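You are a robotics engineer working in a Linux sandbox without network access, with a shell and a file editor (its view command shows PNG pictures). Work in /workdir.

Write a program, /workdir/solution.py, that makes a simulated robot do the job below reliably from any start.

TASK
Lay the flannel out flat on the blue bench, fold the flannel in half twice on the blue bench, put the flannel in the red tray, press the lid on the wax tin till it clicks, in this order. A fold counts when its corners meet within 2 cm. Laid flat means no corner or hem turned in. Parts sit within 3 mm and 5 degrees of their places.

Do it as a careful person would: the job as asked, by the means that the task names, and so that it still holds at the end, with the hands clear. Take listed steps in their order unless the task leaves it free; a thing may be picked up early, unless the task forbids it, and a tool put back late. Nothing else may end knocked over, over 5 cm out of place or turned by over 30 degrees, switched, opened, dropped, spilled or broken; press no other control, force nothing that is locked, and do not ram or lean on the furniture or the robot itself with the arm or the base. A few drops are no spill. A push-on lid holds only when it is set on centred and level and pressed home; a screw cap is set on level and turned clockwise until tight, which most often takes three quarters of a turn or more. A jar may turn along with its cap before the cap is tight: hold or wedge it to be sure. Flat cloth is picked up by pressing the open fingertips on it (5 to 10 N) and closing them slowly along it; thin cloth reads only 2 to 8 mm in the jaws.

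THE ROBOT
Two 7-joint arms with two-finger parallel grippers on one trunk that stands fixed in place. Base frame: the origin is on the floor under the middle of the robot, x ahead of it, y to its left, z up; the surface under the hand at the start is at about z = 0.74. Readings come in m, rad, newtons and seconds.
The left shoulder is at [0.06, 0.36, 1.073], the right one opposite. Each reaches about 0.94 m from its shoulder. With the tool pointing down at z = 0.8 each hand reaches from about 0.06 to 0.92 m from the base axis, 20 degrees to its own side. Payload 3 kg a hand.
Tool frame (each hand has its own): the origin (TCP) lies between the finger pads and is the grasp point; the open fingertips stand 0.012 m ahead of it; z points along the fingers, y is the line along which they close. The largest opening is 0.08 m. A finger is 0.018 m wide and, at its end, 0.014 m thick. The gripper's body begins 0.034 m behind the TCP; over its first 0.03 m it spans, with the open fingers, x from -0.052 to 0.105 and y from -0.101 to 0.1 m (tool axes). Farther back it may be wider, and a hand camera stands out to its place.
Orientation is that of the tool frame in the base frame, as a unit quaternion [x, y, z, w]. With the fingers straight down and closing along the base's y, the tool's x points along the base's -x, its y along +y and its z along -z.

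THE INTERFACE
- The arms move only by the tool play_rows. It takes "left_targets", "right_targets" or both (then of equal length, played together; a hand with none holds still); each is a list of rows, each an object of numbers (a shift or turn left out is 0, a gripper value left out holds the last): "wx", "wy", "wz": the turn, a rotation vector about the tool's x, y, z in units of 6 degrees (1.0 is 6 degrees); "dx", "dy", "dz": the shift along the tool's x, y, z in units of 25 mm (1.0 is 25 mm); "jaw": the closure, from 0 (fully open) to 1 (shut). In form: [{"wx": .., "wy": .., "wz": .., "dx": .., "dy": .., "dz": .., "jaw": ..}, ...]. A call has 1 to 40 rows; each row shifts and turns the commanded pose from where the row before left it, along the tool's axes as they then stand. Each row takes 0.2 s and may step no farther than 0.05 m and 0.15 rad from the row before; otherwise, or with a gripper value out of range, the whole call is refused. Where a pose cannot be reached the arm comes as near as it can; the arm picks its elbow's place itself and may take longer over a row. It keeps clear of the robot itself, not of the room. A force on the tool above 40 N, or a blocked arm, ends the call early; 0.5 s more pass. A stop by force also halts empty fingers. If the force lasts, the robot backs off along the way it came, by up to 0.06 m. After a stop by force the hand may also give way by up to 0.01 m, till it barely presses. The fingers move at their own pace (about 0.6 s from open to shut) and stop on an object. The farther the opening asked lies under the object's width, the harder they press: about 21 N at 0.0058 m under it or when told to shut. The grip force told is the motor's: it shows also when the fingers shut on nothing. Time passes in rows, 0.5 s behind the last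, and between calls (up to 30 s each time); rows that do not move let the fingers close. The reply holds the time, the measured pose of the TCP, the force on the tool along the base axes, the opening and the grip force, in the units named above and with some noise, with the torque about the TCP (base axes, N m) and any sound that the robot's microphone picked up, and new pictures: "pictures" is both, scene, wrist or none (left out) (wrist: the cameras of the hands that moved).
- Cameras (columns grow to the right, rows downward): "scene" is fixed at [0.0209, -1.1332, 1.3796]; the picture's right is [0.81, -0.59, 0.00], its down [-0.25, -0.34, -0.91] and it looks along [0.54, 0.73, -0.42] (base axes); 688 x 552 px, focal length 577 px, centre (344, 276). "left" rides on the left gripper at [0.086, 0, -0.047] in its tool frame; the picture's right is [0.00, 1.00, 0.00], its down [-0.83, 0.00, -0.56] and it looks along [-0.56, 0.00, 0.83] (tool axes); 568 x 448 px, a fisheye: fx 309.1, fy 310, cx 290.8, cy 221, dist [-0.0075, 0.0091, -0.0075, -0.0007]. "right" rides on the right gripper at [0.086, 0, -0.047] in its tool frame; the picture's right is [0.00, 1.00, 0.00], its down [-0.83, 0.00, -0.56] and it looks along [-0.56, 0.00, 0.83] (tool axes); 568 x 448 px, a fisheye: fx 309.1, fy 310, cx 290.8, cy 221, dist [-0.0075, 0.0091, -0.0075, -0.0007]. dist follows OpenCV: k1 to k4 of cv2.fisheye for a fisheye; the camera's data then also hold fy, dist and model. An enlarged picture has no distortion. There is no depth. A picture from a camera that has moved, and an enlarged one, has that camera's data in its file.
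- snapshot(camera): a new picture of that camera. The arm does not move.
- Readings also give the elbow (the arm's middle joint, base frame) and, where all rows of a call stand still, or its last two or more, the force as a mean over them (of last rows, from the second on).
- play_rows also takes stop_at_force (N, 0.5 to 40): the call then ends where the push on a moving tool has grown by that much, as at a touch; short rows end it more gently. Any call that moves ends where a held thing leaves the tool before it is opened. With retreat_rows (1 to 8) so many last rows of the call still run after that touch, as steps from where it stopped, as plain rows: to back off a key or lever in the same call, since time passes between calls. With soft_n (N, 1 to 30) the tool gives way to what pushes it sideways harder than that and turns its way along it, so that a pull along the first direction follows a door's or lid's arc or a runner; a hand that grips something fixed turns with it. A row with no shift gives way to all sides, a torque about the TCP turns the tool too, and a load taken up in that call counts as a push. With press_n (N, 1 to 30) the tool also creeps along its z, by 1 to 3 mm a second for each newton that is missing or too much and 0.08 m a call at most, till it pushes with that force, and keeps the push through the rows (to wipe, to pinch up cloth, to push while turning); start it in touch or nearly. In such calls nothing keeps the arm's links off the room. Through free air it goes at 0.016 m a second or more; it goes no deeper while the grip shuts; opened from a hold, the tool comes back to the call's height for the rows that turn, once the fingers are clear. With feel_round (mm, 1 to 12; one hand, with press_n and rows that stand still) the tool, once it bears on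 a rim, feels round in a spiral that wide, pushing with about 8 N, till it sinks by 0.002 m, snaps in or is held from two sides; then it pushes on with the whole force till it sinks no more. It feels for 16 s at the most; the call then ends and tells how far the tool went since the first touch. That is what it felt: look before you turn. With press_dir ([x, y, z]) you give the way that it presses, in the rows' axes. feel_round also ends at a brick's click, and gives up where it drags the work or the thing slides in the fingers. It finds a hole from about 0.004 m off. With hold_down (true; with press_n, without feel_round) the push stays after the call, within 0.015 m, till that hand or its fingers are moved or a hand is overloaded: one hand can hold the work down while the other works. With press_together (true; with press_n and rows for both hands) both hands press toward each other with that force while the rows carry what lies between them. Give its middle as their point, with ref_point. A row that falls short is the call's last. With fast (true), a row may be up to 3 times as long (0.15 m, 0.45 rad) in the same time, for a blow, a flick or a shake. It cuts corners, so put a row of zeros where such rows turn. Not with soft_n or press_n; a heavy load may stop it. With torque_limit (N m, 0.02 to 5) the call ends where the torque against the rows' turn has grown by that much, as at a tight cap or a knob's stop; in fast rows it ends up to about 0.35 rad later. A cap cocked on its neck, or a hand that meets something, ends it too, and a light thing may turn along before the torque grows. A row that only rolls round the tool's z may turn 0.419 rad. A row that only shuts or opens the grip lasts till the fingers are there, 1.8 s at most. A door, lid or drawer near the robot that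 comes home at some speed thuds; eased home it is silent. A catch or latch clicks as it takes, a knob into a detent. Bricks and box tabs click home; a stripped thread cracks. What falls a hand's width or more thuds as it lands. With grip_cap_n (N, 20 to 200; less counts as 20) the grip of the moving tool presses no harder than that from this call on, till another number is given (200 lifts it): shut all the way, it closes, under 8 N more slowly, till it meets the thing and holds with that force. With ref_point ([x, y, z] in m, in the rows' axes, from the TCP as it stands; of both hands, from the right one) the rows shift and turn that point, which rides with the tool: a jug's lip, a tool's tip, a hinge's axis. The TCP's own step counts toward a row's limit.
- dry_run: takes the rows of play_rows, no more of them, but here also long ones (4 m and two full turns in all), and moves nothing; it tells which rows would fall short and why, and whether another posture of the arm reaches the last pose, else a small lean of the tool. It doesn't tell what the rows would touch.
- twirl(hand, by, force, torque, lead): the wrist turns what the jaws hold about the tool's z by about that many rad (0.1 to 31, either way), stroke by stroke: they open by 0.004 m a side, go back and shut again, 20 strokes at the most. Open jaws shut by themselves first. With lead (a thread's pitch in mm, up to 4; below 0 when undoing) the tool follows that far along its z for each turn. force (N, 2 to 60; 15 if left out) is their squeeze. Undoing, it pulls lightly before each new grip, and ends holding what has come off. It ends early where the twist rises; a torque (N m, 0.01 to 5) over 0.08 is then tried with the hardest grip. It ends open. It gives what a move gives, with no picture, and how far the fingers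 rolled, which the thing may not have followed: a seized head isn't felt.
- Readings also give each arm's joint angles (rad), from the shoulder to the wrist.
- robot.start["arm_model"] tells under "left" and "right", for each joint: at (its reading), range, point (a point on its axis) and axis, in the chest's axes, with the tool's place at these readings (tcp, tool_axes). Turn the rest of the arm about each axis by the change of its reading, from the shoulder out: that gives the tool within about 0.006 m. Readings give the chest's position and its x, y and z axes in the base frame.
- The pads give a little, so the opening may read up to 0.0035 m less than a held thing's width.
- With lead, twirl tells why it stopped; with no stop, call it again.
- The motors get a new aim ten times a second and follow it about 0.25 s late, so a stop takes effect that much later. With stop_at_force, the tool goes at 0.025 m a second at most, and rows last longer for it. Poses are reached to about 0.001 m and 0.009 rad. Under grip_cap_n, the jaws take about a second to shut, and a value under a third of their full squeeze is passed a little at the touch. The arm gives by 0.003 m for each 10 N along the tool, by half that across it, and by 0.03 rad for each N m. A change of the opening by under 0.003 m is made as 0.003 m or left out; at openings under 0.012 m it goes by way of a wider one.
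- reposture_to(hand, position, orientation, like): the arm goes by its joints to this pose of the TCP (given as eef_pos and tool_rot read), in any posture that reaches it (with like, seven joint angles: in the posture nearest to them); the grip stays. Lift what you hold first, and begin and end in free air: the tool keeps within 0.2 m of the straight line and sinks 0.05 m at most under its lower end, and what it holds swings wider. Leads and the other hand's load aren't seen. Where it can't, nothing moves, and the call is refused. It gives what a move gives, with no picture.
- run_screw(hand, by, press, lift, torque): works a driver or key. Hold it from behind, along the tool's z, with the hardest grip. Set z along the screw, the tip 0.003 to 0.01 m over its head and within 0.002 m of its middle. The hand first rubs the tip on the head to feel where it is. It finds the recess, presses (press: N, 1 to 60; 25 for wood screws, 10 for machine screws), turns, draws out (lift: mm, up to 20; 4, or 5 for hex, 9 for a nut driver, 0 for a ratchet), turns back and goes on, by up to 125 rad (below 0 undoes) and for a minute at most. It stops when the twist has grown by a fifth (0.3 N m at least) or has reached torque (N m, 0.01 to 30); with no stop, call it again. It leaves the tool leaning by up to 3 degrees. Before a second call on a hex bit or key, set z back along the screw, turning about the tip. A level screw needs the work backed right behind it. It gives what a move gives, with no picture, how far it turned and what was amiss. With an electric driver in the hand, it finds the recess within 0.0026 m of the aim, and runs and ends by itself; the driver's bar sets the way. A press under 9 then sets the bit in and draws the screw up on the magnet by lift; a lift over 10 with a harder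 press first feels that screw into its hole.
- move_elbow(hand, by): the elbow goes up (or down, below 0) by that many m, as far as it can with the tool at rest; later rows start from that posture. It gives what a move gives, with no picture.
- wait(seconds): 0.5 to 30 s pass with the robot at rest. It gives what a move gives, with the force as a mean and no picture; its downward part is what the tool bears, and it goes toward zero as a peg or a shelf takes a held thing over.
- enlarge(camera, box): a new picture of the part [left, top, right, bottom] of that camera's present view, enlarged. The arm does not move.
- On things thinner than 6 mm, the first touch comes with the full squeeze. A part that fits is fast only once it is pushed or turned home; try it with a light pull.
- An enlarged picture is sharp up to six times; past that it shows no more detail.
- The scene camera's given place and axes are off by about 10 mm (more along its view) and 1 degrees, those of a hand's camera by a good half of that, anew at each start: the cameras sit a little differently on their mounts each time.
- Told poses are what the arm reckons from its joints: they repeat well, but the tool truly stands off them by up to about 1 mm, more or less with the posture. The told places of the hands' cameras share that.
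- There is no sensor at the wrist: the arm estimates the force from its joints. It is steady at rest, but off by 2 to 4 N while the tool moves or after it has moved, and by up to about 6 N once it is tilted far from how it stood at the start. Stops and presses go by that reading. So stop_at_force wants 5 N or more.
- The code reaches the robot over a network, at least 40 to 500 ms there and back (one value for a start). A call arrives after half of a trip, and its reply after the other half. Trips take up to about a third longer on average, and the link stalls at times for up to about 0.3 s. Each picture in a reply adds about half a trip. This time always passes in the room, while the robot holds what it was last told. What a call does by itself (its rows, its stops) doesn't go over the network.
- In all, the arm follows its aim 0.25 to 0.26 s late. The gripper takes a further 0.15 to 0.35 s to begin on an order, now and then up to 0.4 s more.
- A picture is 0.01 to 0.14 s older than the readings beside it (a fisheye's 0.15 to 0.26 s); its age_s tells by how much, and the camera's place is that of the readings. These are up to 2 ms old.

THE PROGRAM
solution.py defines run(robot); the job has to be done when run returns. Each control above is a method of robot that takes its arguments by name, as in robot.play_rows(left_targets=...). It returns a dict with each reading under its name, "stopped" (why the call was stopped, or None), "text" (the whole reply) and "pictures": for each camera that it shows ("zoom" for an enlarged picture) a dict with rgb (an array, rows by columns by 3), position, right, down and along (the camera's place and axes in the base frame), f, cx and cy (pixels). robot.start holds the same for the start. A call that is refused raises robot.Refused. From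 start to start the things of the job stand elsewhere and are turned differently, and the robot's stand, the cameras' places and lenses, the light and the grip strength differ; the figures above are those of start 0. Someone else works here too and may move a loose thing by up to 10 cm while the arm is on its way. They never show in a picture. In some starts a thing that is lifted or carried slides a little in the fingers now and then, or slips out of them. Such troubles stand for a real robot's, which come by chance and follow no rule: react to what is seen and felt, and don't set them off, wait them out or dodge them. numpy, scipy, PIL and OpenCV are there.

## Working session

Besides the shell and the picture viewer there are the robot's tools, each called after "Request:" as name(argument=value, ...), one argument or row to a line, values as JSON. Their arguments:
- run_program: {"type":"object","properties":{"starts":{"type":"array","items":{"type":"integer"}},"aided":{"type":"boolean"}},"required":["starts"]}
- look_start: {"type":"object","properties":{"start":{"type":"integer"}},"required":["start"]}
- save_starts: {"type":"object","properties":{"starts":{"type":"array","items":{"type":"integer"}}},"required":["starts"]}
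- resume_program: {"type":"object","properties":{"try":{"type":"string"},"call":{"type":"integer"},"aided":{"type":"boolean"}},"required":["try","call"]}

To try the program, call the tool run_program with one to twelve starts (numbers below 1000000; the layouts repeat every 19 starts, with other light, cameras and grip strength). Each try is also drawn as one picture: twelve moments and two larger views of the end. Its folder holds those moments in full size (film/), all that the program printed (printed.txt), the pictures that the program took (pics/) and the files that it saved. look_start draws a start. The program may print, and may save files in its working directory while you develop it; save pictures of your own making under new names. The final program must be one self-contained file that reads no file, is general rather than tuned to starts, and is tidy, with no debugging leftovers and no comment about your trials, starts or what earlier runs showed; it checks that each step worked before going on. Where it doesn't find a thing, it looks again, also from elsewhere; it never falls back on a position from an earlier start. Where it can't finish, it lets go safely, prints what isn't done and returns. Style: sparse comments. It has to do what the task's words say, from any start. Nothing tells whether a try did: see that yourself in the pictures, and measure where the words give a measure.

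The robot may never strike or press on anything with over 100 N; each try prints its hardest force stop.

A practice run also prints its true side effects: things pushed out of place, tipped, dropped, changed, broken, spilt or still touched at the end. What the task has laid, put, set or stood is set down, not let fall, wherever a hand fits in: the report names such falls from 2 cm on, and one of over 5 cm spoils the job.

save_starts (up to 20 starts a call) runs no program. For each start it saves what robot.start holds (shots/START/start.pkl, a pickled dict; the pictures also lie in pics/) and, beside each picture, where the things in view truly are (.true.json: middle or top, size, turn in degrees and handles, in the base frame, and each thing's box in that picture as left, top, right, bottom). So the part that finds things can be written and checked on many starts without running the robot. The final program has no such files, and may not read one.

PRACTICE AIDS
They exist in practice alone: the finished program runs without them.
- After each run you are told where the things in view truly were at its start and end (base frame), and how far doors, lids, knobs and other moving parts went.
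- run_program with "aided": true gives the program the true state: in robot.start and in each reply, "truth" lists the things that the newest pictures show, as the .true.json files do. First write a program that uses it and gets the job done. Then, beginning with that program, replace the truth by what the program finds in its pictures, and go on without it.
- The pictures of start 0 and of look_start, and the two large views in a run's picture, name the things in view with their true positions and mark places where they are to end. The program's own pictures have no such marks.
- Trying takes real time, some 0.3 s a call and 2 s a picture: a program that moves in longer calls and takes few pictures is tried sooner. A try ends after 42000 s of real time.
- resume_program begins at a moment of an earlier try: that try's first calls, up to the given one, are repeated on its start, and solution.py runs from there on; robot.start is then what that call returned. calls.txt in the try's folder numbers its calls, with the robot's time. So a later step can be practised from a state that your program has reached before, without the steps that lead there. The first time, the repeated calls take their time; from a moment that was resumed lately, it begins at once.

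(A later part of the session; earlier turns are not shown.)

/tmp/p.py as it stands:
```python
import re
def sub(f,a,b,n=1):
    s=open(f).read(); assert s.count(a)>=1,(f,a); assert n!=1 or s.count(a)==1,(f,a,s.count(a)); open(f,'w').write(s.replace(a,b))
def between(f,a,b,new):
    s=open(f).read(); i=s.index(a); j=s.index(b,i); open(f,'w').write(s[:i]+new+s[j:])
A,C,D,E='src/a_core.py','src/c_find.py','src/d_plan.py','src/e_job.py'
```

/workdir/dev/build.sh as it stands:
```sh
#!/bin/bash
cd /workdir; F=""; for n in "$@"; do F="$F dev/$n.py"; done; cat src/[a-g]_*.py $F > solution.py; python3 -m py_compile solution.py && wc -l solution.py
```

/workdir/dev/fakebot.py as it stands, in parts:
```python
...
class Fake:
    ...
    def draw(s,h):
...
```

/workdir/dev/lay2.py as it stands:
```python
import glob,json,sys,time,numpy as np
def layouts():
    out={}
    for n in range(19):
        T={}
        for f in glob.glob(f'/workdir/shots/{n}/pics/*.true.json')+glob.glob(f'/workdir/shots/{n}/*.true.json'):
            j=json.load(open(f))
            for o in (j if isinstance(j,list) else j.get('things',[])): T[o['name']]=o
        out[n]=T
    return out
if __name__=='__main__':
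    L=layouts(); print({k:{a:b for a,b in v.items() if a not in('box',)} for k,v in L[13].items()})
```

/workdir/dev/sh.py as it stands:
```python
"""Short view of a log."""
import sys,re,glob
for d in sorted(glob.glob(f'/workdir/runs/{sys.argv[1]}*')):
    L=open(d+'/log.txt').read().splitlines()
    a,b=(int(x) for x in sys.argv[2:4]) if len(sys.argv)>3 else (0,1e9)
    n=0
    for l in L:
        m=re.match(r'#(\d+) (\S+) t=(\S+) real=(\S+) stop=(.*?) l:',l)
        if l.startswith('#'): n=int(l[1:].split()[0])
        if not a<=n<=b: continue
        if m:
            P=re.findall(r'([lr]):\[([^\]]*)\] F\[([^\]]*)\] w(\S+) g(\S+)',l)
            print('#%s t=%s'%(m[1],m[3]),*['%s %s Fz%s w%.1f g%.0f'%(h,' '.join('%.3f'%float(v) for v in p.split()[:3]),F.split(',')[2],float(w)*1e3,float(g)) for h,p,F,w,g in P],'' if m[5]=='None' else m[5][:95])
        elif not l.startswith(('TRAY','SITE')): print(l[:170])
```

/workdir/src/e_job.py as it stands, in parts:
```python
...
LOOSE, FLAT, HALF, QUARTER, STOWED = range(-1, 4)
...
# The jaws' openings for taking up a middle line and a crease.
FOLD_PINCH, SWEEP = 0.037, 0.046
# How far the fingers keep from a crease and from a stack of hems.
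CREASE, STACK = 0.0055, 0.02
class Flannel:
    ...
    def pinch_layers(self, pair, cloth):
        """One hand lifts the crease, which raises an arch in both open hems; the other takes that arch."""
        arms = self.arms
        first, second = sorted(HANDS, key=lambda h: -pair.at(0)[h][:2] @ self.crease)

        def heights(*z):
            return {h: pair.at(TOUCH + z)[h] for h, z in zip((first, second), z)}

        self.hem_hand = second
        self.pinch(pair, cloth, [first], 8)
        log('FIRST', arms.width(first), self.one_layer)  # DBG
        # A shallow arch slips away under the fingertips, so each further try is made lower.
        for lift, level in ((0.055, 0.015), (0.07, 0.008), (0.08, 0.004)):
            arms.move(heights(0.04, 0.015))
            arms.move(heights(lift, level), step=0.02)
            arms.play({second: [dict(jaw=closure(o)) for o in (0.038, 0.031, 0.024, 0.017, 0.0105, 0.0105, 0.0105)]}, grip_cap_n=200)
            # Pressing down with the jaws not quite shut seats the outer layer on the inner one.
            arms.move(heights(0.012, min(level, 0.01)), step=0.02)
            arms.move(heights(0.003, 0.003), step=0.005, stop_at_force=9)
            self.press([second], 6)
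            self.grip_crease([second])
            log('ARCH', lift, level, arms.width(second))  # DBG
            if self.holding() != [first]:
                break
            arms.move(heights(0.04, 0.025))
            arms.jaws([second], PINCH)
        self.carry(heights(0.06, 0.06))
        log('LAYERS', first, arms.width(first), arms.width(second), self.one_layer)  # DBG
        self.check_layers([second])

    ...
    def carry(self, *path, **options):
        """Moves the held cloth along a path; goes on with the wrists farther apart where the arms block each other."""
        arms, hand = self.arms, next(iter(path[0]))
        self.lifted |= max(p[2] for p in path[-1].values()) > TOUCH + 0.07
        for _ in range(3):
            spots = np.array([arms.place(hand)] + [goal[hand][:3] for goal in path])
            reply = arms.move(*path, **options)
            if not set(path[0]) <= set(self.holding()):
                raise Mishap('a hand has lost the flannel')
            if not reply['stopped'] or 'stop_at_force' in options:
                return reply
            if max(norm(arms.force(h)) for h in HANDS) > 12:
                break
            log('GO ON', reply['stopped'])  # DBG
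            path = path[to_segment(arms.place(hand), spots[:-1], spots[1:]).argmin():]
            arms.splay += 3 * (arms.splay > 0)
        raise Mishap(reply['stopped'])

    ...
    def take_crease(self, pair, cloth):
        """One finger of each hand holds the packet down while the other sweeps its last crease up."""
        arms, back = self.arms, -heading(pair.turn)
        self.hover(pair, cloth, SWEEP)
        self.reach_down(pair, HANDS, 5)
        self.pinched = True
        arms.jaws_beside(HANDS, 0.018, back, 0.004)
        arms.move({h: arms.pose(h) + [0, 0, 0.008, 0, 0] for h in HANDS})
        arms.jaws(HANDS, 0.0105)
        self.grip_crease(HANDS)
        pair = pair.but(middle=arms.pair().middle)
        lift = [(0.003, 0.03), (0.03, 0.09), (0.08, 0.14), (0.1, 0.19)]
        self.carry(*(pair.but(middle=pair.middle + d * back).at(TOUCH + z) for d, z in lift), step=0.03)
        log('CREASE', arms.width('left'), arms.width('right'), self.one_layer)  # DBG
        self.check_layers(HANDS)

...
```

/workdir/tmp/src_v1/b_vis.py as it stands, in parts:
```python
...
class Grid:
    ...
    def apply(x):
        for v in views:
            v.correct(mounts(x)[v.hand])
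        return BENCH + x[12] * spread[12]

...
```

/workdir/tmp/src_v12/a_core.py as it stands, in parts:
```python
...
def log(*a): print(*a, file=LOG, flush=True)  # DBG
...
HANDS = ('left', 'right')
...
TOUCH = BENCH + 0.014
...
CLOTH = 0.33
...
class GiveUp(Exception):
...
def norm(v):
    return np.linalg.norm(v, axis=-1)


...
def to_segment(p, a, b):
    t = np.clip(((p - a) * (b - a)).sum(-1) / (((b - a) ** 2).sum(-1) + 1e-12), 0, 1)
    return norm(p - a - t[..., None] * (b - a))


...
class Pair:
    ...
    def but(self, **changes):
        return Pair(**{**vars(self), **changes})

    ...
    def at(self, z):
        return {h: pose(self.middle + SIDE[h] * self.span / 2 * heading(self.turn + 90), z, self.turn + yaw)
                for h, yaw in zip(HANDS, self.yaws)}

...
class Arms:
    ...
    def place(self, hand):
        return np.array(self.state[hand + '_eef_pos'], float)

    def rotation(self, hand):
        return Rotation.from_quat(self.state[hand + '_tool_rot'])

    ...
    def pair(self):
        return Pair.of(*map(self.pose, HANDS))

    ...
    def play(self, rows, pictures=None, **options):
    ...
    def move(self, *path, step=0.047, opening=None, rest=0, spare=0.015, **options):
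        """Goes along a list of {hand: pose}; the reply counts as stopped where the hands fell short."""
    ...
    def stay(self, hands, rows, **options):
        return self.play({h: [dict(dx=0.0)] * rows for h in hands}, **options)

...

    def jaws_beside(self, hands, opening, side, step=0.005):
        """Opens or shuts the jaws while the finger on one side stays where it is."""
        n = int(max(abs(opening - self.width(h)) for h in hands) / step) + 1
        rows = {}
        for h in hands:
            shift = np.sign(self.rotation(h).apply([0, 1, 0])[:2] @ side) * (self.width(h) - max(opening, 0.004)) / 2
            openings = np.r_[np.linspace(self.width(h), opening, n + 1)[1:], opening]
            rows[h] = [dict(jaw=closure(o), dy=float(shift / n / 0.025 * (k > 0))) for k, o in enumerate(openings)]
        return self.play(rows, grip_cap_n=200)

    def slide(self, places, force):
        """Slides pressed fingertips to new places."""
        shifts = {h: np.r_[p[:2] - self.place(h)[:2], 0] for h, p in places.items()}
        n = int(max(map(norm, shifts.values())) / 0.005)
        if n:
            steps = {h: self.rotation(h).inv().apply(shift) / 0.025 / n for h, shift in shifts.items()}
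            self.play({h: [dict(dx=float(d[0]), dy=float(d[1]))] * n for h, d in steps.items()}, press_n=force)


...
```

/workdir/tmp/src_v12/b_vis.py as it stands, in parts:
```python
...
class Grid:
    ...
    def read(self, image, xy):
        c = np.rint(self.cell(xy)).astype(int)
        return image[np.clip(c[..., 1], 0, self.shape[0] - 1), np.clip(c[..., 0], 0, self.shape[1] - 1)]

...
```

View /workdir/tmp/m.png

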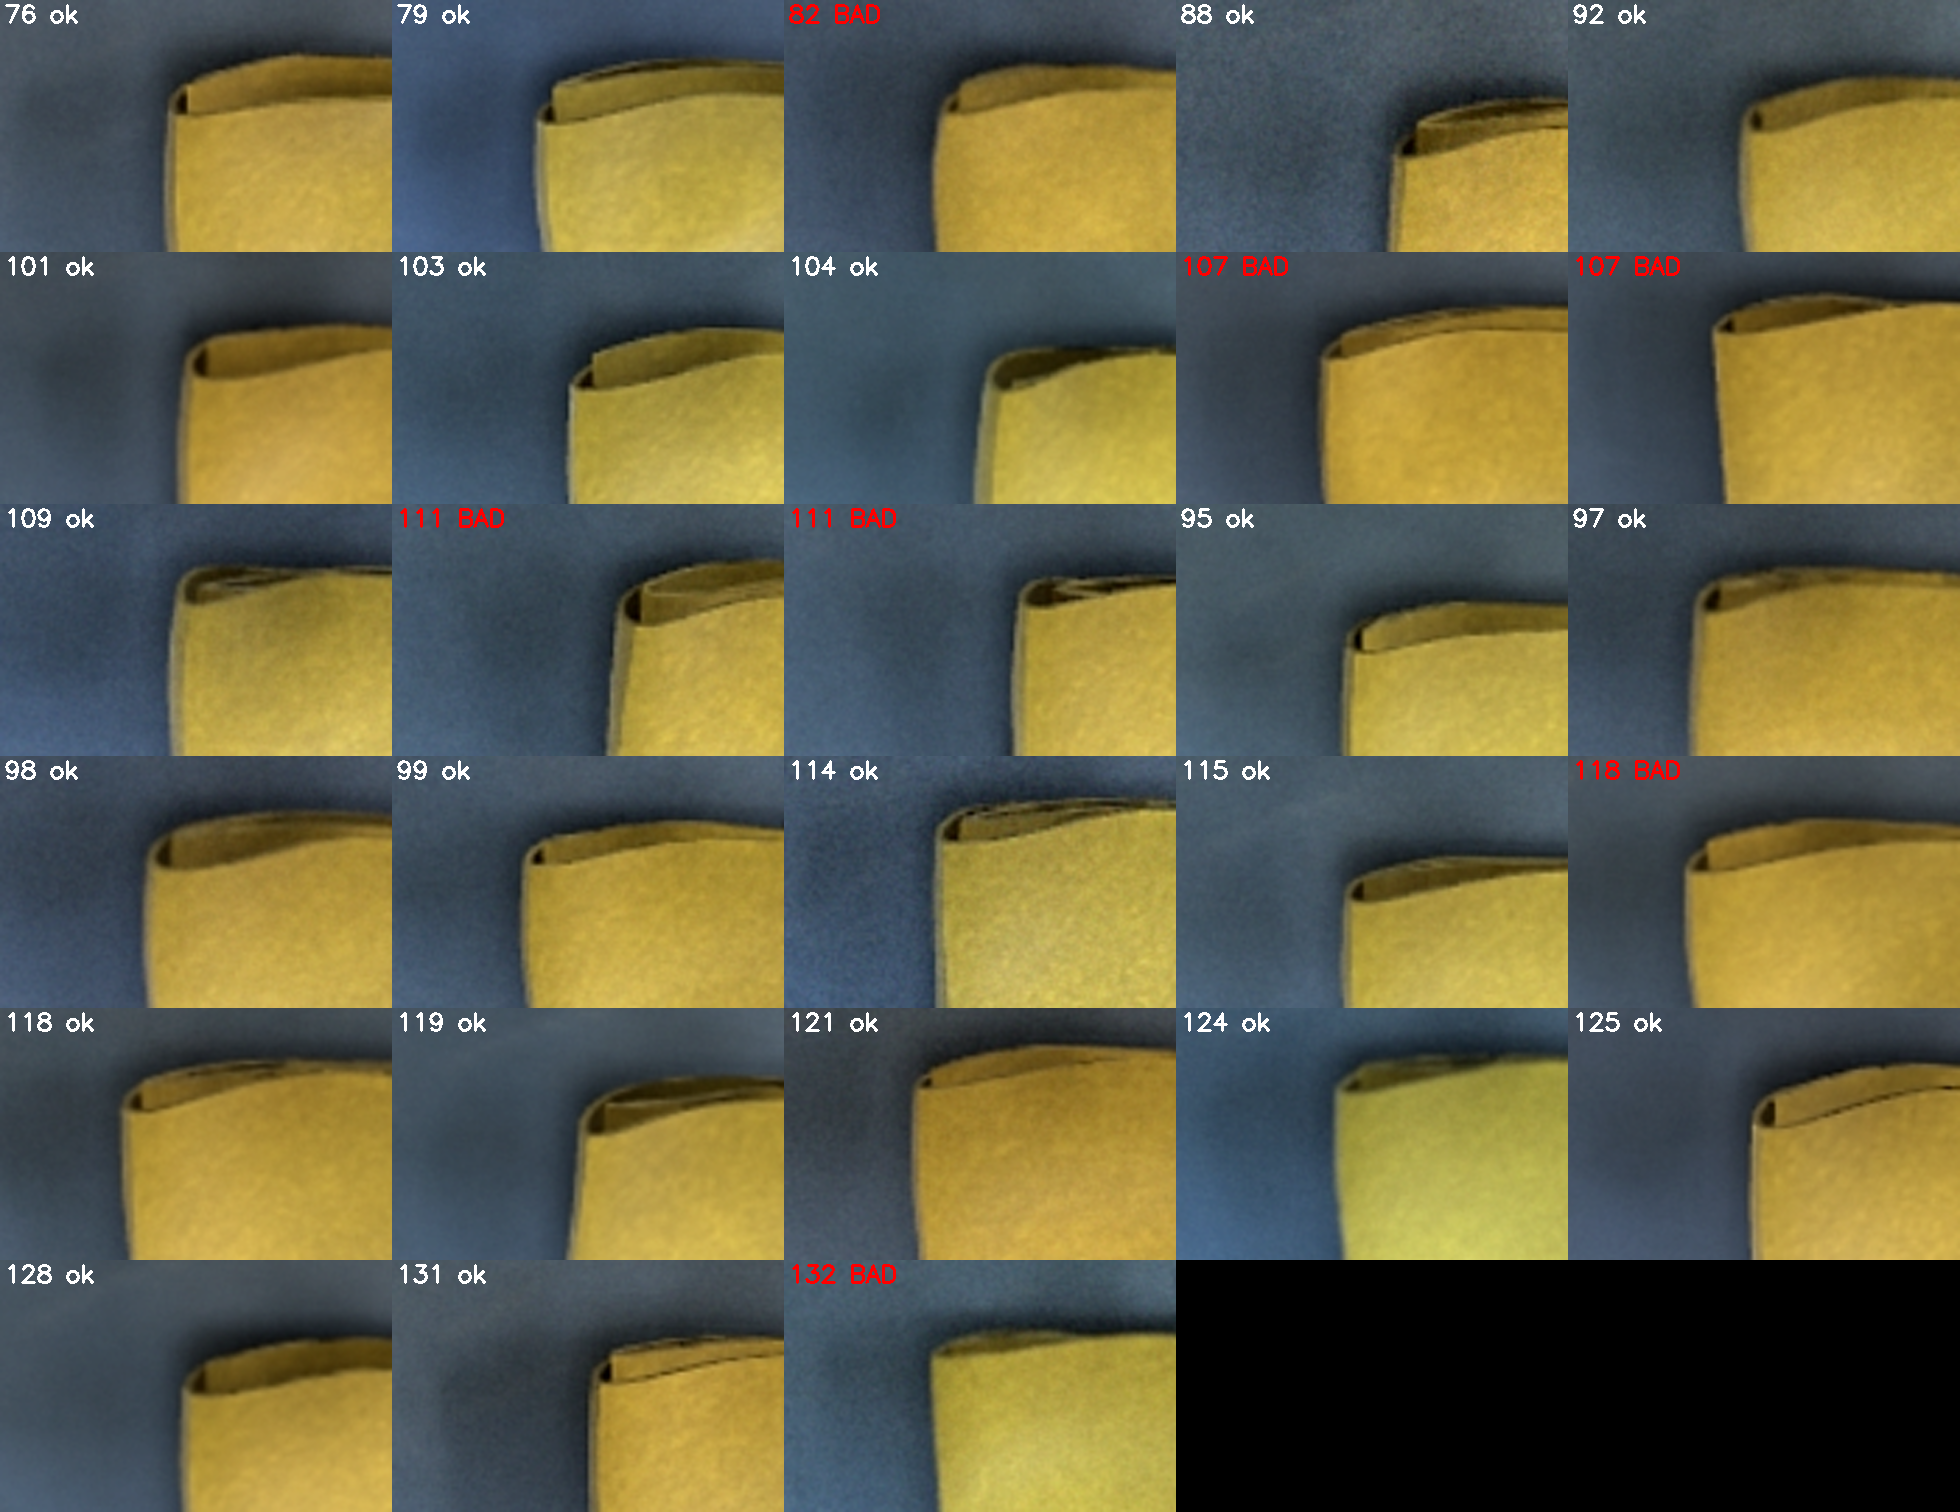

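```bash
cd /workdir; python3 dev/sh.py 060_start132 770 800 | cut -c1-230 | grep -v TORQUE | sed -n '1,8p;20,44p'; python3 dev/si.py 18 13 | cut -c1-220
```

```text
#770 t=1732.8 l 0.400 0.083 1.080 Fz 0.7 w45.0 g0 r 0.401 -0.216 1.081 Fz -0.9 w45.0 g0 
SHAPE 1 off [ 0.0043 -0.0007  0.0016 -0.001 ] stray 0.0040 blunt 0.0061 skew 0.0009 area 0.506 [[0.314, 0.098], [0.331, -0.236], [0.495, -0.225], [0.477, 0.106]]
RIDGE 4.8 [0.0031 0.0061 0.0009 0.0007]
STAGE 1 call 770 area 0.51
#771 dry 31 every row is in reach
STATE 43 call 771 area 0.51 [(112, 2.0, 0.85, False), (113, 2.1, 1.03, False), (96, 2.2, 0.26, (159, 329)), (94, 1.7, 0.18, (329, 163)), (95, 0.4, 0.19, (161, 332))]
HOLD fold 1 [ 0.4075 -0.0642] -86.81754762938226 to [0.466 0.   ] 0
#772 t=1737.1 l 0.481 -0.060 0.839 Fz -0.3 w45.0 g0 r 0.335 -0.068 0.841 Fz -1.3 w45.0 g0 
#783 t=1753.7 l 0.481 -0.059 0.757 Fz 1.6 w4.2 g18 r 0.335 -0.068 0.755 Fz 5.9 w10.1 g1 
#784 t=1755.0 l 0.481 -0.059 0.757 Fz 1.6 w4.2 g19 r 0.335 -0.068 0.755 Fz 4.1 w10.1 g0 
#785 t=1756.2 l 0.481 -0.059 0.757 Fz 1.7 w4.2 g19 r 0.335 -0.068 0.755 Fz 4.0 w4.6 g24 
#786 t=1757.2 l 0.480 -0.060 0.814 Fz -0.1 w4.0 g19 r 0.334 -0.069 0.813 Fz -1.4 w4.6 g24 
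LAYERS left 0.004 0.0046 0.0025
#787 t=1759.0 l 0.480 -0.060 0.955 Fz 0.3 w4.0 g19 r 0.334 -0.069 0.954 Fz -1.4 w4.6 g24 
#788 t=1762.5 l 0.222 0.073 0.953 Fz -0.1 w3.8 g18 r 0.223 -0.073 0.955 Fz 0.2 w4.4 g23 
#789 t=1767.4 l 0.227 0.073 0.822 Fz 1.1 w3.8 g18 r 0.227 -0.073 0.814 Fz 1.0 w4.4 g24 
    TEXT left hand out of reach, approached as far as the arm can: row 8 (row 8: joint 1, 4 at its end (1 is at the shoulder); short by 0.007 m and 0.0 rad)
GO ON an arm fell short
#790 t=1768.2 l 0.226 0.073 0.822 Fz 1.1 w3.8 g18 r 0.228 -0.073 0.814 Fz -0.3 w4.4 g24 
    TEXT left hand out of reach, approached as far as the arm can: row 1 (row 1: joint 1, 4 at its end (1 is at the shoulder); short by 0.008 m and 0.052 rad)
GO ON an arm fell short
#791 t=1769.0 l 0.226 0.074 0.821 Fz -0.6 w3.8 g18 r 0.226 -0.073 0.815 Fz -0.1 w4.4 g24 
    TEXT left hand out of reach, approached as far as the arm can: row 1 (row 1: joint 1, 4 at its end (1 is at the shoulder); short by 0.008 m and 0.087 rad)
GO ON an arm fell short
MISHAP an arm fell short
STRIP right [ 0.5772 -0.3867] [0.4268 0.0267]
#792 t=1770.4 l 0.226 0.074 0.821 Fz -0.5 w44.8 g0 r 0.227 -0.074 0.814 Fz -0.2 w4.4 g24 
#793 t=1773.8 l 0.237 0.107 0.905 Fz -0.4 w44.8 g0 r 0.226 -0.073 0.814 Fz -0.5 w4.4 g24 
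    TEXT left hand out of reach, approached as far as the arm can: row 3 (row 3: joint 4 at its end (1 is at the shoulder); short by 0.008 m and 0.017 rad)
#794 t=1774.8 l 0.238 0.107 0.905 Fz 0.1 w44.8 g0 r 0.257 -0.100 0.844 Fz -1.2 w4.4 g24 
#795 t=1775.8 l 0.265 0.136 0.935 Fz 0.8 w44.8 g0 r 0.257 -0.099 0.844 Fz -0.5 w4.4 g24 
#796 t=1779.0 l 0.359 0.520 1.080 Fz 1.1 w44.8 g0 r 0.257 -0.099 0.844 Fz 0.0 w4.4 g23 
#797 t=1783.2 l 0.359 0.520 1.080 Fz 0.7 w44.8 g0 r 0.578 -0.387 1.200 Fz 0.1 w4.4 g23 
13 old (0.730 -0.180   0) r 13 s 66 l 42 | (0.519 -0.258  19) r 15 s 41 l -2 | (0.591 -0.192   0) r 27 s 59 l 28 | (0.609 -0.126   0) r 45 s 57 l 66 0.6s
13 new (0.732 -0.182   0) r 15 s 42 l 42 | (0.519 -0.262  19) r 14 s 22 l -4 | (0.587 -0.178   0) r 13 s 34 l  5 | (0.611 -0.130   0) r 47 s 49 l 67 1.8s
18 old (0.700 -0.018  13) r 28 s  1 l 52 | (0.315 -0.024   0) r  4 s 61 l103 | (0.621 -0.078   4) r 67 s  1 l 70 | (0.465 0.000   0) r 51 s 75 l 46 1.4s
18 new (0.569 -0.018   0) r  2 s 49 l 18 | (0.409 -0.098  19) r 15 s 57 l -2 | (0.437 -0.018   0) r  2 s 30 l 19 | (0.469 -0.002   0) r 55 s 70 l 46 2.8s
```

```bash
cd /workdir; grep -h -B2 "^GO ON" runs/055*/log.txt runs/060*/log.txt runs/05[6-9]*/log.txt | grep -E "TEXT|GO ON" | cut -c1-200; echo; grep -h "TEXT.*out of reach" runs/060*/log.txt | sed -E 's/row [0-9]+//g; s/[0-9]\.[0-9]+/N/g' | sort | uniq -c | sort -rn | cut -c1-200; grep -h "^MISHAP" runs/060*/log.txt runs/055*/log.txt| cut -c1-110 | sort | uniq -c | sort -rn
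```

```text
GO ON stopped in row 5 (left hand): the arm was blocked (arm near the other arm); the commanded pose is now the measured one
    TEXT left hand out of reach, approached as far as the arm can: row 4 (row 4: the arm would meet the other arm; short by 0.006 m and 0.017 rad)
GO ON an arm fell short
    TEXT left hand out of reach, approached as far as the arm can: row 10 (row 10: the arm would meet the other arm; short by 0.026 m and 0.0 rad)
GO ON an arm fell short
    TEXT left hand out of reach, approached as far as the arm can: row 21 (row 21: the arm would meet the other arm; short by 0.025 m and 0.0 rad)
GO ON an arm fell short
GO ON stopped in row 1 (left hand): the arm was blocked (arm near the other arm); the commanded pose is now the measured one
GO ON stopped in row 1 (left hand): the arm was blocked (arm near the other arm); the commanded pose is now the measured one
GO ON stopped in row 1 (left hand): the arm was blocked (arm near the other arm); the commanded pose is now the measured one
    TEXT right hand out of reach, approached as far as the arm can: row 8 (row 8: the arm would meet the robot's body; short by 0.003 m and 0.017 rad)
GO ON an arm fell short
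    TEXT left hand out of reach, approached as far as the arm can: row 8 (row 8: joint 1, 4 at its end (1 is at the shoulder); short by 0.007 m and 0.0 rad)
GO ON an arm fell short
    TEXT left hand out of reach, approached as far as the arm can: row 1 (row 1: joint 1, 4 at its end (1 is at the shoulder); short by 0.008 m and 0.052 rad)
GO ON an arm fell short
    TEXT left hand out of reach, approached as far as the arm can: row 1 (row 1: joint 1, 4 at its end (1 is at the shoulder); short by 0.008 m and 0.087 rad)
GO ON an arm fell short
    TEXT left hand out of reach, approached as far as the arm can: row 1 (row 1: the arm would meet the other arm; short by 0.017 m and 0.0 rad)
GO ON stopped in row 1 (left hand): the arm was blocked (arm near the other arm); the commanded pose is now the measured one
    TEXT left hand out of reach, approached as far as the arm can: row 1 (row 1: the arm would meet the other arm; short by 0.014 m and 0.0 rad)
GO ON an arm fell short
    TEXT left hand out of reach, approached as far as the arm can: row 1 (row 1: the arm would meet the other arm; short by 0.038 m and 0.0 rad)
GO ON an arm fell short

     25     TEXT left hand out of reach, approached as far as the arm can:  (: the arm would meet the other arm; short by N m and N rad)
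     10     TEXT right hand out of reach, approached as far as the arm can:  (: the arm would meet the other arm; short by N m and N rad)
      3     TEXT left hand out of reach, approached as far as the arm can:  (: joint 1, 4 at its end (1 is at the shoulder); short by N m and N rad)
      1     TEXT right hand out of reach, approached as far as the arm can:  (: the arm would meet the robot's body; short by N m and N rad)
      1     TEXT left hand out of reach, approached as far as the arm can:  (: joint 4 at its end (1 is at the shoulder); short by N m and N rad)
      1     TEXT left hand out of reach, approached as far as the arm can:  (: joint 1, 2 at its end (1 is at the shoulder); short by N m and N rad)
     23 MISHAP a pinch has missed
      8 MISHAP the lid has slipped
      8 MISHAP a hand has lost the flannel
      3 MISHAP something is in the way of the fingers
      3 MISHAP an arm fell short
      2 MISHAP the lower layer has stayed behind
      2 MISHAP the flannel has moved
      2 MISHAP the crease is wedged in the jaws
      1 MISHAP the lid has moved
      1 MISHAP the grip on the lid is off
      1 MISHAP stopped in row 3 (right hand): the arm was blocked; the commanded pose is now the measured one
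      1 MISHAP stopped in row 20 (left hand): the arm was blocked (arm near the other arm); the commanded pose is now 
      1 MISHAP stopped in row 1 (left hand): the arm was blocked (arm near the other arm); the commanded pose is now t
```

```bash
cd /workdir; python3 - <<'EOF'
exec(open('/tmp/p.py').read())
sub(E,'''        def heights(*z):
            return {h: pair.at(TOUCH + z)[h] for h, z in zip((first, second), z)}
''','''        def heights(lift, level):
            # The hems draw back as the crease rises.
            following = pair.but(span=pair.span - 0.6 * max(lift - 0.055, 0))
            return {first: pair.at(TOUCH + lift)[first], second: following.at(TOUCH + level)[second]}
''')
sub(E,"for lift, level in ((0.055, 0.015), (0.07, 0.008), (0.08, 0.004)):","for lift, level in ARCHES:")
sub(E,"            arms.move(heights(lift, level), step=0.02)\n","            arms.move(heights(lift, level), step=0.02)\n            arms.stay([second], 1, pictures='wrist')  # DBG\n")
sub(E,"self.carry(heights(0.06, 0.06))","self.carry(pair.at(TOUCH + 0.06))")
sub(E,"# How far the fingers keep from a crease","# How high one hand lifts the crease and how high the other shuts on the hems' arch, try by try.\nARCHES = (0.055, 0.007), (0.08, 0.004)\n# How far the fingers keep from a crease")
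sub(E,"FOLD_PINCH, SWEEP = 0.037, 0.046","FOLD_PINCH, SWEEP = 0.045, 0.046")
sub(E,'''            path = path[to_segment(arms.place(hand), spots[:-1], spots[1:]).argmin():]
            arms.splay += 3 * (arms.splay > 0)
''','''            k = to_segment(arms.place(hand), spots[:-1], spots[1:]).argmin()
            if 'other arm' in reply['text']:
                arms.splay += 3 * (arms.splay > 0)
            elif k + 1 < len(path) and norm(arms.place(hand) - spots[k + 1]) < 0.02:
                k += 1
            path = path[k:]
''')
sub(E,'''"""Moves the held cloth along a path; goes on with the wrists farther apart where the arms block each other."""''','''"""Moves the held cloth along a path; tries again where the arms block each other or just miss a point."""''')
between(A,"    def jaws_beside(","    def slide(",'''    def jaws_beside(self, hands, opening, side, step=0.005, scoop=0.0):
        """Opens or shuts the jaws while the finger on one side stays where it is; scoop tilts the other one up."""
        n = int(max(abs(opening - self.width(h)) for h in hands) / step) + 1
        rows, tilt = {}, np.radians(scoop)
        for h in hands:
            sign, width = np.sign(self.rotation(h).apply([0, 1, 0])[:2] @ side), self.width(h)
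            shift = np.array([sign * ((width - max(opening, 0.004)) / 2 + 0.012 * tilt), -tilt * (width + opening) / 4]) / 0.025
            row = dict(zip(('dy', 'dz', 'wx'), map(float, np.r_[shift, sign * scoop / 6] / n)))
            first, *rest = map(closure, np.r_[np.linspace(width, opening, n + 1)[1:], opening])
            rows[h] = [dict(jaw=first)] + [dict(row, jaw=jaw) for jaw in rest]
        return self.play(rows, grip_cap_n=200)

''')
sub(E,"        arms.jaws_beside(HANDS, 0.018, back, 0.004)\n","        arms.jaws_beside(HANDS, 0.031, back, 0.004, -5)\n        arms.jaws_beside(HANDS, 0.018, back, 0.004, 11)\n        arms.stay([self.hem_hand], 1, pictures='wrist')  # DBG\n")
EOF
cat > dev/z4.py <<'EOF'


_t0 = time.time()
_fold, _layers, _do = Flannel.fold, Flannel.pinch_layers, Flannel.do
def _f(self, cloth, corners):
    global FOLD_PINCH, ARCHES
    if not hasattr(self, 'ab'):
        self.ab = [int(self.arms.robot.start['left_eef_pos'][0] * 1e4) % 2, int(self.arms.robot.start['left_eef_pos'][1] * 1e4) % 2]
    self.ab[self.stage] += 1
    FOLD_PINCH = (0.045, 0.042)[self.ab[0] % 2]
    ARCHES = ((0.055, 0.007), (0.07, 0.007))[self.ab[1] % 2], (0.08, 0.004)
    _fold(self, cloth, corners)
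Flannel.fold = _f

_stock = Flannel.take_stock
def _s(self, cloth):
    corners = _stock(self, cloth)
    if self.stage == STOWED:
        log('STAGE', 3, 'call', self.arms.count, 'area %.2f' % (cloth.area / CLOTH ** 2)); self.draw(cloth)
        self.stage = LOOSE
    late = time.time() - _t0
    if late > (6600 if self.stage == LOOSE else 7300 if self.stage == FLAT else 7900):
        log('STAGE', self.stage, 'call', self.arms.count, 'area %.2f' % (cloth.area / CLOTH ** 2)); self.draw(cloth)
        raise GiveUp('out of practice time')
    return corners
Flannel.take_stock = _s
EOF
dev/build.sh; cat dev/fakebot.py | head -70; timeout 500 python3 dev/fakebot.py 18 13 4 2>&1 | tail -12 | cut -c1-200
```

```text
1857 solution.py
"""Kinematic stand-in with drawn pictures, to catch slips in the code before a real try."""
import os,sys,json,glob,pickle,traceback
os.makedirs('/workdir/tmp/fake',exist_ok=True); os.chdir('/workdir/tmp/fake')
exec(compile(open('/workdir/solution.py').read(),'/workdir/solution.py','exec'))
L=pickle.load(open('../layouts.pkl','rb'))
class Fake:
    class Refused(Exception): pass
    def __init__(s,n):
        s.start=pickle.load(open(f'/workdir/shots/{n}/start.pkl','rb')); T=L[n]
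        s.cam={h:s.start['pictures'][h] for h in HANDS}
        s.p={h:np.array(s.start[h+'_eef_pos']) for h in HANDS}; s.r={h:Rotation.from_quat(s.start[h+'_tool_rot']) for h in HANDS}
        s.w=dict.fromkeys(HANDS,0.08); s.t=0; s.edge=T['blue bench']['top'][0]-.3375
        s.tray=np.array(T['red tray']['centre'][:2]); s.tin=np.array(T['wax tin']['centre'][:2]); s.lid=np.array(T['wax tin lid']['centre'][:2]); s.lidz=.752
        s.poly=np.array(T['flannel']['corners'])[:,:2]; c=s.poly.mean(0); s.poly=c+(s.poly-c)*1.15
        s.tex=cv2.GaussianBlur(np.random.rand(1200,1200).astype(np.float32),(0,0),2)*2+0.0
        s.worst=dict(reach=1,gap=1,arm=1,yaw=0,room=1); s.held=None
        s.start['pictures']={h:s.draw(h) for h in HANDS}
    def draw(s,h):
        R=s.r[h]; pic=dict(s.cam[h]); pic.update(position=s.p[h]+R.apply([.086,0,-.047]),right=R.apply([0,1,0]),down=R.apply(unit([-.83,0,-.56])),along=R.apply(unit([-.56,0,.83])))
        v=View(pic,h); px=np.stack(np.meshgrid(np.arange(568),np.arange(448)),-1); d=v.rays(px)
        hit=lambda z:(v.place+d*((z-v.place[2])/np.minimum(d[...,2],-1e-3))[...,None])[...,:2]
        q=hit(.74); m=((q+[0,1.2])/.002).astype(np.float32)
        im=np.array([80,105,140.])*(cv2.remap(s.tex,m[...,0],m[...,1],1,borderMode=cv2.BORDER_REFLECT)[...,None]*.5+.5)
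        im[q[...,0]<s.edge-.008]=(40,50,45)
        im[abs(hit(.77)-s.tray).max(-1)<.1225]=(190,60,55)
        im[norm(hit(.767)-s.tin)<.025]=(200,150,50)
        r=norm(hit(s.lidz)-s.lid); im[r<.028]=(30,50,100); im[abs(r-.019)<.0012]=(200,200,200)
        q=hit(.743); P=s.poly if cross(s.poly,np.roll(s.poly,-1,0)).sum()>0 else s.poly[::-1]
        a=np.clip(np.min([cross(unit(b-a),q-a) for a,b in zip(P,np.roll(P,-1,0))],0)/.0012+.5,0,1)[...,None]
        im=im*(1-a)+a*np.array([200,170,50])
        pic['rgb']=im.clip(0,255).astype(np.uint8); return pic
    def dry_run(s,**k):
        assert all(len(r)<=40 for r in k.values()); return dict(text='every row is in reach')
    def reposture_to(s,**k): raise s.Refused()
    def wait(s,seconds): return s.play_rows(right_targets=[{}])
    def play_rows(s,left_targets=None,right_targets=None,pictures=None,**o):
        rows={h:r for h,r in zip(HANDS,(left_targets,right_targets)) if r}
        n={len(r) for r in rows.values()}; assert len(n)==1 and 1<=max(n)<=40,n
        stopped=None; sound=''
        for k in range(max(n)):
            for h,r in rows.items():
                g=lambda a:r[k].get(a,0); d=np.array([g('dx'),g('dy'),g('dz')])*.025; w=np.radians([g('wx'),g('wy'),g('wz')])*6
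                assert norm(d)<=.05 and norm(w)<=(.419 if norm(w[:2])+norm(d)<1e-9 else .15),(d,w)
                s.p[h]=s.p[h]+s.r[h].apply(d); s.r[h]=s.r[h]*Rotation.from_rotvec(w)
                atlid=norm(s.p[h][:2]-s.lid)<.01
                if 'press_n' in o:
                    s.p[h][2]=.754 if not atlid else .774 if s.held else .780
                    if atlid and o['press_n']>20: sound='heard: snap'
                if 'jaw' in r[k]:
                    s.w[h]=.08*(1-r[k]['jaw'])
                    if s.w[h]<.001 and s.p[h][2]<.768: s.w[h]=.055 if atlid else .003; s.held=h if atlid else None
                    elif s.held==h: s.held=None
                if s.held==h: s.lid=s.p[h][:2].copy(); s.lidz=s.p[h][2]-.003
            ax={h:s.r[h].as_matrix() for h in HANDS}
            P={h:np.r_[s.p[h],wrap(bearing(ax[h][:,1])-90-easy_yaw(h,s.p[h][:2]))+easy_yaw(h,s.p[h][:2])] for h in HANDS}
            now=dict(reach=min(spare_reach(h,s.p[h][:2],s.p[h][2],np.degrees(np.arctan2(ax[h][0,2],-ax[h][2,2]))) for h in HANDS),gap=body_gap(P['left'],P['right']),arm=arm_gap(s.p['left'][:2],s.p['right'][:2]),yaw=-max(abs(P[h][3]-easy_yaw(h,P[h][:2])) for h in HANDS))
            for a,v in now.items():
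                if v<s.worst[a]: s.worst[a]=round(float(v),3); s.worst[a+'@']=round(s.t)
            s.t+=.2
            if o.get('stop_at_force')==6 and len(rows)==2 and norm(s.p['left']-s.p['right'])>s.taut: stopped='force'; break
        s.t+=.8
        out=dict(t=round(s.t,1),stopped=stopped,text=sound,pictures={h:s.draw(h) for h in rows} if pictures else {})
        for h in HANDS: out.update({h+'_eef_pos':list(s.p[h]),h+'_tool_rot':list(s.r[h].as_quat()),h+'_grip_width':s.w[h],h+'_contact_force':[0,0,7*('press_n' in o)],h+'_gripper_force':30,h+'_joint angles':[0]*7,h+'_elbow':[0,0,0],h+'_ft_torque':[0,0,0]})
        return out
real_lay=Flannel.lay
def lay(self,track,step):
    pair=track[-1][0]; way=np.sign((pair.middle-track[0][0].middle)@heading(pair.turn))
    real_lay(self,track,step); f=self.arms.robot; f.n+=self.stage==LOOSE
    if self.stage==LOOSE and f.n>1: pair=pair.but(middle=pair.middle+way*heading(pair.turn)*.05)
    box=lambda a,l,w:[(a,-w/2),(a,w/2),(a-l,w/2),(a-l,-w/2)]
Stopped: the flannel would not come right. Not done: laying the flannel flat, the first fold, the second fold, putting it in the tray, pressing the lid on.
18 t 2001 cpu 259 reach=0.013 gap=0.034 arm=0.167 yaw=-106.572 room=1 reach@=1953 -1 -1 -1 -1 -1 -1 -1 -1 -1 -1 -1 -1 -1 -1 -1 -1 -1 -1 -1 -1 -1 -1 -1 -1 -1 -1 -1 -1 -1 -1 -1 -1 -1 -1 -1 -1 -1 -1 -1 -
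The flannel lies folded in the tray and the lid has clicked home.
13 t 250 cpu 21 reach=0.002 gap=0.024 arm=0.092 yaw=-94.945 room=1 reach@=54 -1 -1 -1 0 1 2 3 E {}
The flannel lies folded in the tray and the lid has clicked home.
4 t 262 cpu 24 reach=-0.001 gap=0.023 arm=0.099 yaw=-90.0 room=1 reach@=126 -1 -1 -1 0 1 2 3 E {}
```

```bash
cd /workdir; sed -n 70,100p dev/fakebot.py; grep -E "^(SHAPE|SITE|LAY|HOLD|CORNERS|MISHAP|BENCH)" tmp/fake/log.txt | cut -c1-210 | head -24
```

```text
    box=lambda a,l,w:[(a,-w/2),(a,w/2),(a-l,w/2),(a-l,-w/2)]
    P={LOOSE:[(.02,-.22),(.02,.22),(-.22,0)] if f.n==1 else [(.012,-.165),(.012,.1),(-.1,.165),(-.318,.165),(-.318,-.165)] if f.n==2 else box(.012,.33,.33),FLAT:box(.012,.165,.33),HALF:box(.012,.165,.165),QUARTER:box(.063,.165,.165)}[self.stage]
    f.poly=pair.middle+np.array(P)@np.array([way*heading(pair.turn),heading(pair.turn+90)]); f.taut=.24
Flannel.lay=lay
real_stow=Flannel.stow
def stow(self,*a):
    real_stow(self,*a); f=self.arms.robot; f.poly=f.tray+np.array([(.085,-.085),(.085,.085),(-.085,.085),(-.085,-.085)])
Flannel.stow=stow
real_layers=Flannel.pinch_layers
def layers(self,*a):
    self.one_layer=.002; real_layers(self,*a)
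Flannel.pinch_layers=layers
for n in map(int,sys.argv[1:]):
    f=Fake(n); f.n=0; f.taut=.41; t=time.process_time(); LOG=open(f'log{n}.txt','w')
    try: run(f)
    except Exception: print(traceback.format_exc()[-420:]); sys.exit()
    print(n,'t',round(f.t),'cpu',round(time.process_time()-t),*[f'{k}={v}' for k,v in f.worst.items() if '@' not in k or k=='reach@'],*[l.split()[1] if l[0]=='S' else l.strip()[7:30] for l in open(f'log{n}.txt') if l.startswith(('STAGE','MISHAP','LID DONE'))],flush=True)
```

```bash
cd /workdir; grep -E "^(SHAPE|SITE|LAY|HOLD|CORNERS|MISHAP|BENCH)" tmp/fake/log18.txt | cut -c1-210 | head -22; grep -E "^(SHAPE 0|SITE|CORNERS|STAGE|BENCH)" runs/060_start132/log.txt | cut -c1-200 | head -22
```

```text
BENCH 0.26 (array([0.45, 0.28]), 0) [ 0.374 -0.206] [ 0.388 -0.34 ]
SHAPE 0 off [-0.0648 -0.2065 -0.0914 -0.1857] stray 0.0008 blunt 0.0015 skew 0.0615 area 0.300 [[0.289, -0.061], [0.541, -0.144], [0.537, -0.02], [0.321, 0.079]]
HOLD rim  (array([0.3398, 0.0383]), array([0.866, 0.5  ])) (array([ 0.5298, -0.1057]), array([0., 1.])) 52.84170321510305 0.23840302011509837 [-112.8417  127.1583] h 3/5
SITE -1.62 [ 0.76  -0.046] -4 1 0.408 room 0.011 0.001 spare 0.053 0.062
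LAY way 1  [ 0.76  -0.046] -4 from [ 0.3211 -0.0153]
SHAPE 0 off [ 0.0534 -0.2756 -0.0061 -0.0061] stray 0.0006 blunt 0.0016 skew 0.1478 area 0.484 [[0.72, -0.263], [0.747, 0.12], [0.75, 0.174], [0.497, -0.028]]
HOLD hem  (array([ 0.5528, -0.0248]), array([ 0.7061, -0.7081])) (array([0.7176, 0.106 ]), array([ 0.6177, -0.7864])) -51.57521071580416 0.21041103913336237 [-90.2755  96.4936] h 3/2
SITE -1.312 [ 0.404 -0.094] 19 -1 0.244 room 0.011 0.052 spare 0.049 0.002
LAY way -1  [ 0.404 -0.094] 19 from [0.7633 0.0297]
SHAPE 0 off [ 0.0038  0.009  -0.0073 -0.0255] stray 0.0239 blunt 0.0302 skew 0.0334 area 0.967 [[0.443, -0.254], [0.759, -0.146], [0.648, 0.175], [0.356, 0.037]]
HOLD whole  (array([ 0.7141, -0.1169]), array([-0.9418, -0.3362])) (array([0.6343, 0.115 ]), array([-0.9487, -0.3163])) 19.000431379869042 0.24527447544769243 [-90.5599  90.6469] h 3/3
SITE -1.371 [ 0.568 -0.018] 0 1 0.252 room 0.002 0.05 spare 0.094 0.017
LAY way 1 edge [ 0.568 -0.018] 0 from [ 0.21  -0.018]
SHAPE 0 off [-0.0007 -0.0021 -0.0007 -0.0024] stray 0.0046 blunt 0.0007 skew 0.0006 area 0.997 [[0.249, -0.182], [0.579, -0.182], [0.579, 0.146], [0.249, 0.146]]
HOLD whole again (array([ 0.5456, -0.1401]), array([-1., -0.])) (array([0.5456, 0.1039]), array([-1.,  0.])) 8.505192852226173e-06 0.24400034039375226 [-90.0009  90.0001] h 2/2
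SITE -1.371 [ 0.568 -0.018] 0 1 0.251 room 0.002 0.05 spare 0.094 0.017
LAY way 1 edge [ 0.568 -0.018] 0 from [ 0.21  -0.018]
SHAPE 0 off [-0.0007 -0.0021 -0.0007 -0.0024] stray 0.0046 blunt 0.0007 skew 0.0006 area 0.997 [[0.249, -0.182], [0.579, -0.182], [0.579, 0.146], [0.249, 0.146]]
HOLD whole  (array([ 0.5366, -0.1491]), array([0., 1.])) (array([ 0.2909, -0.1491]), array([-0.0115,  0.9999])) -89.99948897143575 0.24572939342792438 [-90.0006  90.6568] h 2/4
SITE -1.371 [ 0.568 -0.018] 0 1 0.252 room 0.002 0.05 spare 0.094 0.017
LAY way 1 edge [ 0.568 -0.018] 0 from [ 0.21  -0.018]
SHAPE 0 off [-0.0007 -0.0021 -0.0007 -0.0024] stray 0.0046 blunt 0.0007 skew 0.0006 area 0.997 [[0.249, -0.182], [0.579, -0.182], [0.579, 0.146], [0.249, 0.146]]
BENCH 0.262 (array([0.45 , 0.278]), 0) [ 0.374 -0.204] [ 0.388 -0.34 ]
SHAPE 0 off [-0.2248 -0.1027  0.0018 -0.1802] stray 0.0382 blunt 0.0764 skew 0.0714 area 0.295 [[0.304, -0.08], [0.389, -0.142], [0.604, -0.068], [0.302, 0.07]]
STAGE -1 call 5 area 0.30
SITE -1.281 [ 0.748 -0.006] 13 1 0.272 room 0.028 0.001 spare 0.042 0.067
SHAPE 0 off [-0.1607 -0.1543  0.0331 -0.134 ] stray 0.0267 blunt 0.0527 skew 0.0029 area 0.377 [[0.55, 0.019], [0.585, -0.147], [0.742, -0.226], [0.707, 0.136]]
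STAGE -1 call 21 area 0.38
SITE -1.17 [ 0.694 -0.018] 19 1 0.297 room 0.034 0.001 spare 0.081 0.052
SHAPE 0 off [ 0.0008 -0.0695 -0.0049 -0.1219] stray 0.0143 blunt 0.0203 skew 0.0336 area 0.703 [[0.417, 0.08], [0.496, -0.241], [0.748, -0.176], [0.621, 0.123]]
STAGE -1 call 37 area 0.70
SITE -1.279 [ 0.316 -0.024] 0 -1 0.244 room 0.003 0.06 spare 0.025 0.103
SHAPE 0 off [-0.0071 -0.0039 -0.0001 -0.0041] stray 0.0141 blunt 0.0035 skew 0.0175 area 0.982 [[0.274, -0.182], [0.596, -0.2], [0.605, 0.126], [0.276, 0.144]]
STAGE -1 call 56 area 0.98
SITE -1.23 [ 0.718 -0.078] 8 1 0.245 room 0.042 0.0 spare 0.079 0.049
SHAPE 0 off [0.0019 0.0024 0.0045 0.0021] stray 0.0021 blunt 0.0031 skew 0.0039 area 1.022 [[0.402, 0.044], [0.452, -0.284], [0.781, -0.237], [0.73, 0.093]]
CORNERS [0.0002 0.0001 0.0011 0.0016] [-0.001   0.004  -0.0026 -0.0009] 0.0
STAGE 0 call 76 area 1.02
SITE -1.198 [ 0.598 -0.078] 4 1 0.309 room 0.062 0.001 spare 0.098 0.062
SHAPE 0 off [ 0.0027 -0.1649 -0.0011 -0.1684] stray 0.0292 blunt 0.0046 skew 0.0012 area 0.498 [[0.439, 0.079], [0.46, -0.253], [0.624, -0.24], [0.6, 0.088]]
STAGE -1 call 91 area 0.50
SITE -1.254 [ 0.412 -0.096] 19 -1 0.233 room 0.016 0.083 spare 0.052 -0.002
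SHAPE 0 off [-0.0066 -0.0113  0.007   0.002 ] stray 0.0066 blunt 0.0057 skew 0.0073 area 0.991 [[0.428, -0.269], [0.732, -0.16], [0.642, 0.145], [0.321, 0.045]]
CORNERS [0.0012 0.0012 0.0007 0.002 ] [ 0.     -0.0028 -0.0022 -0.001 ] 0.0
```

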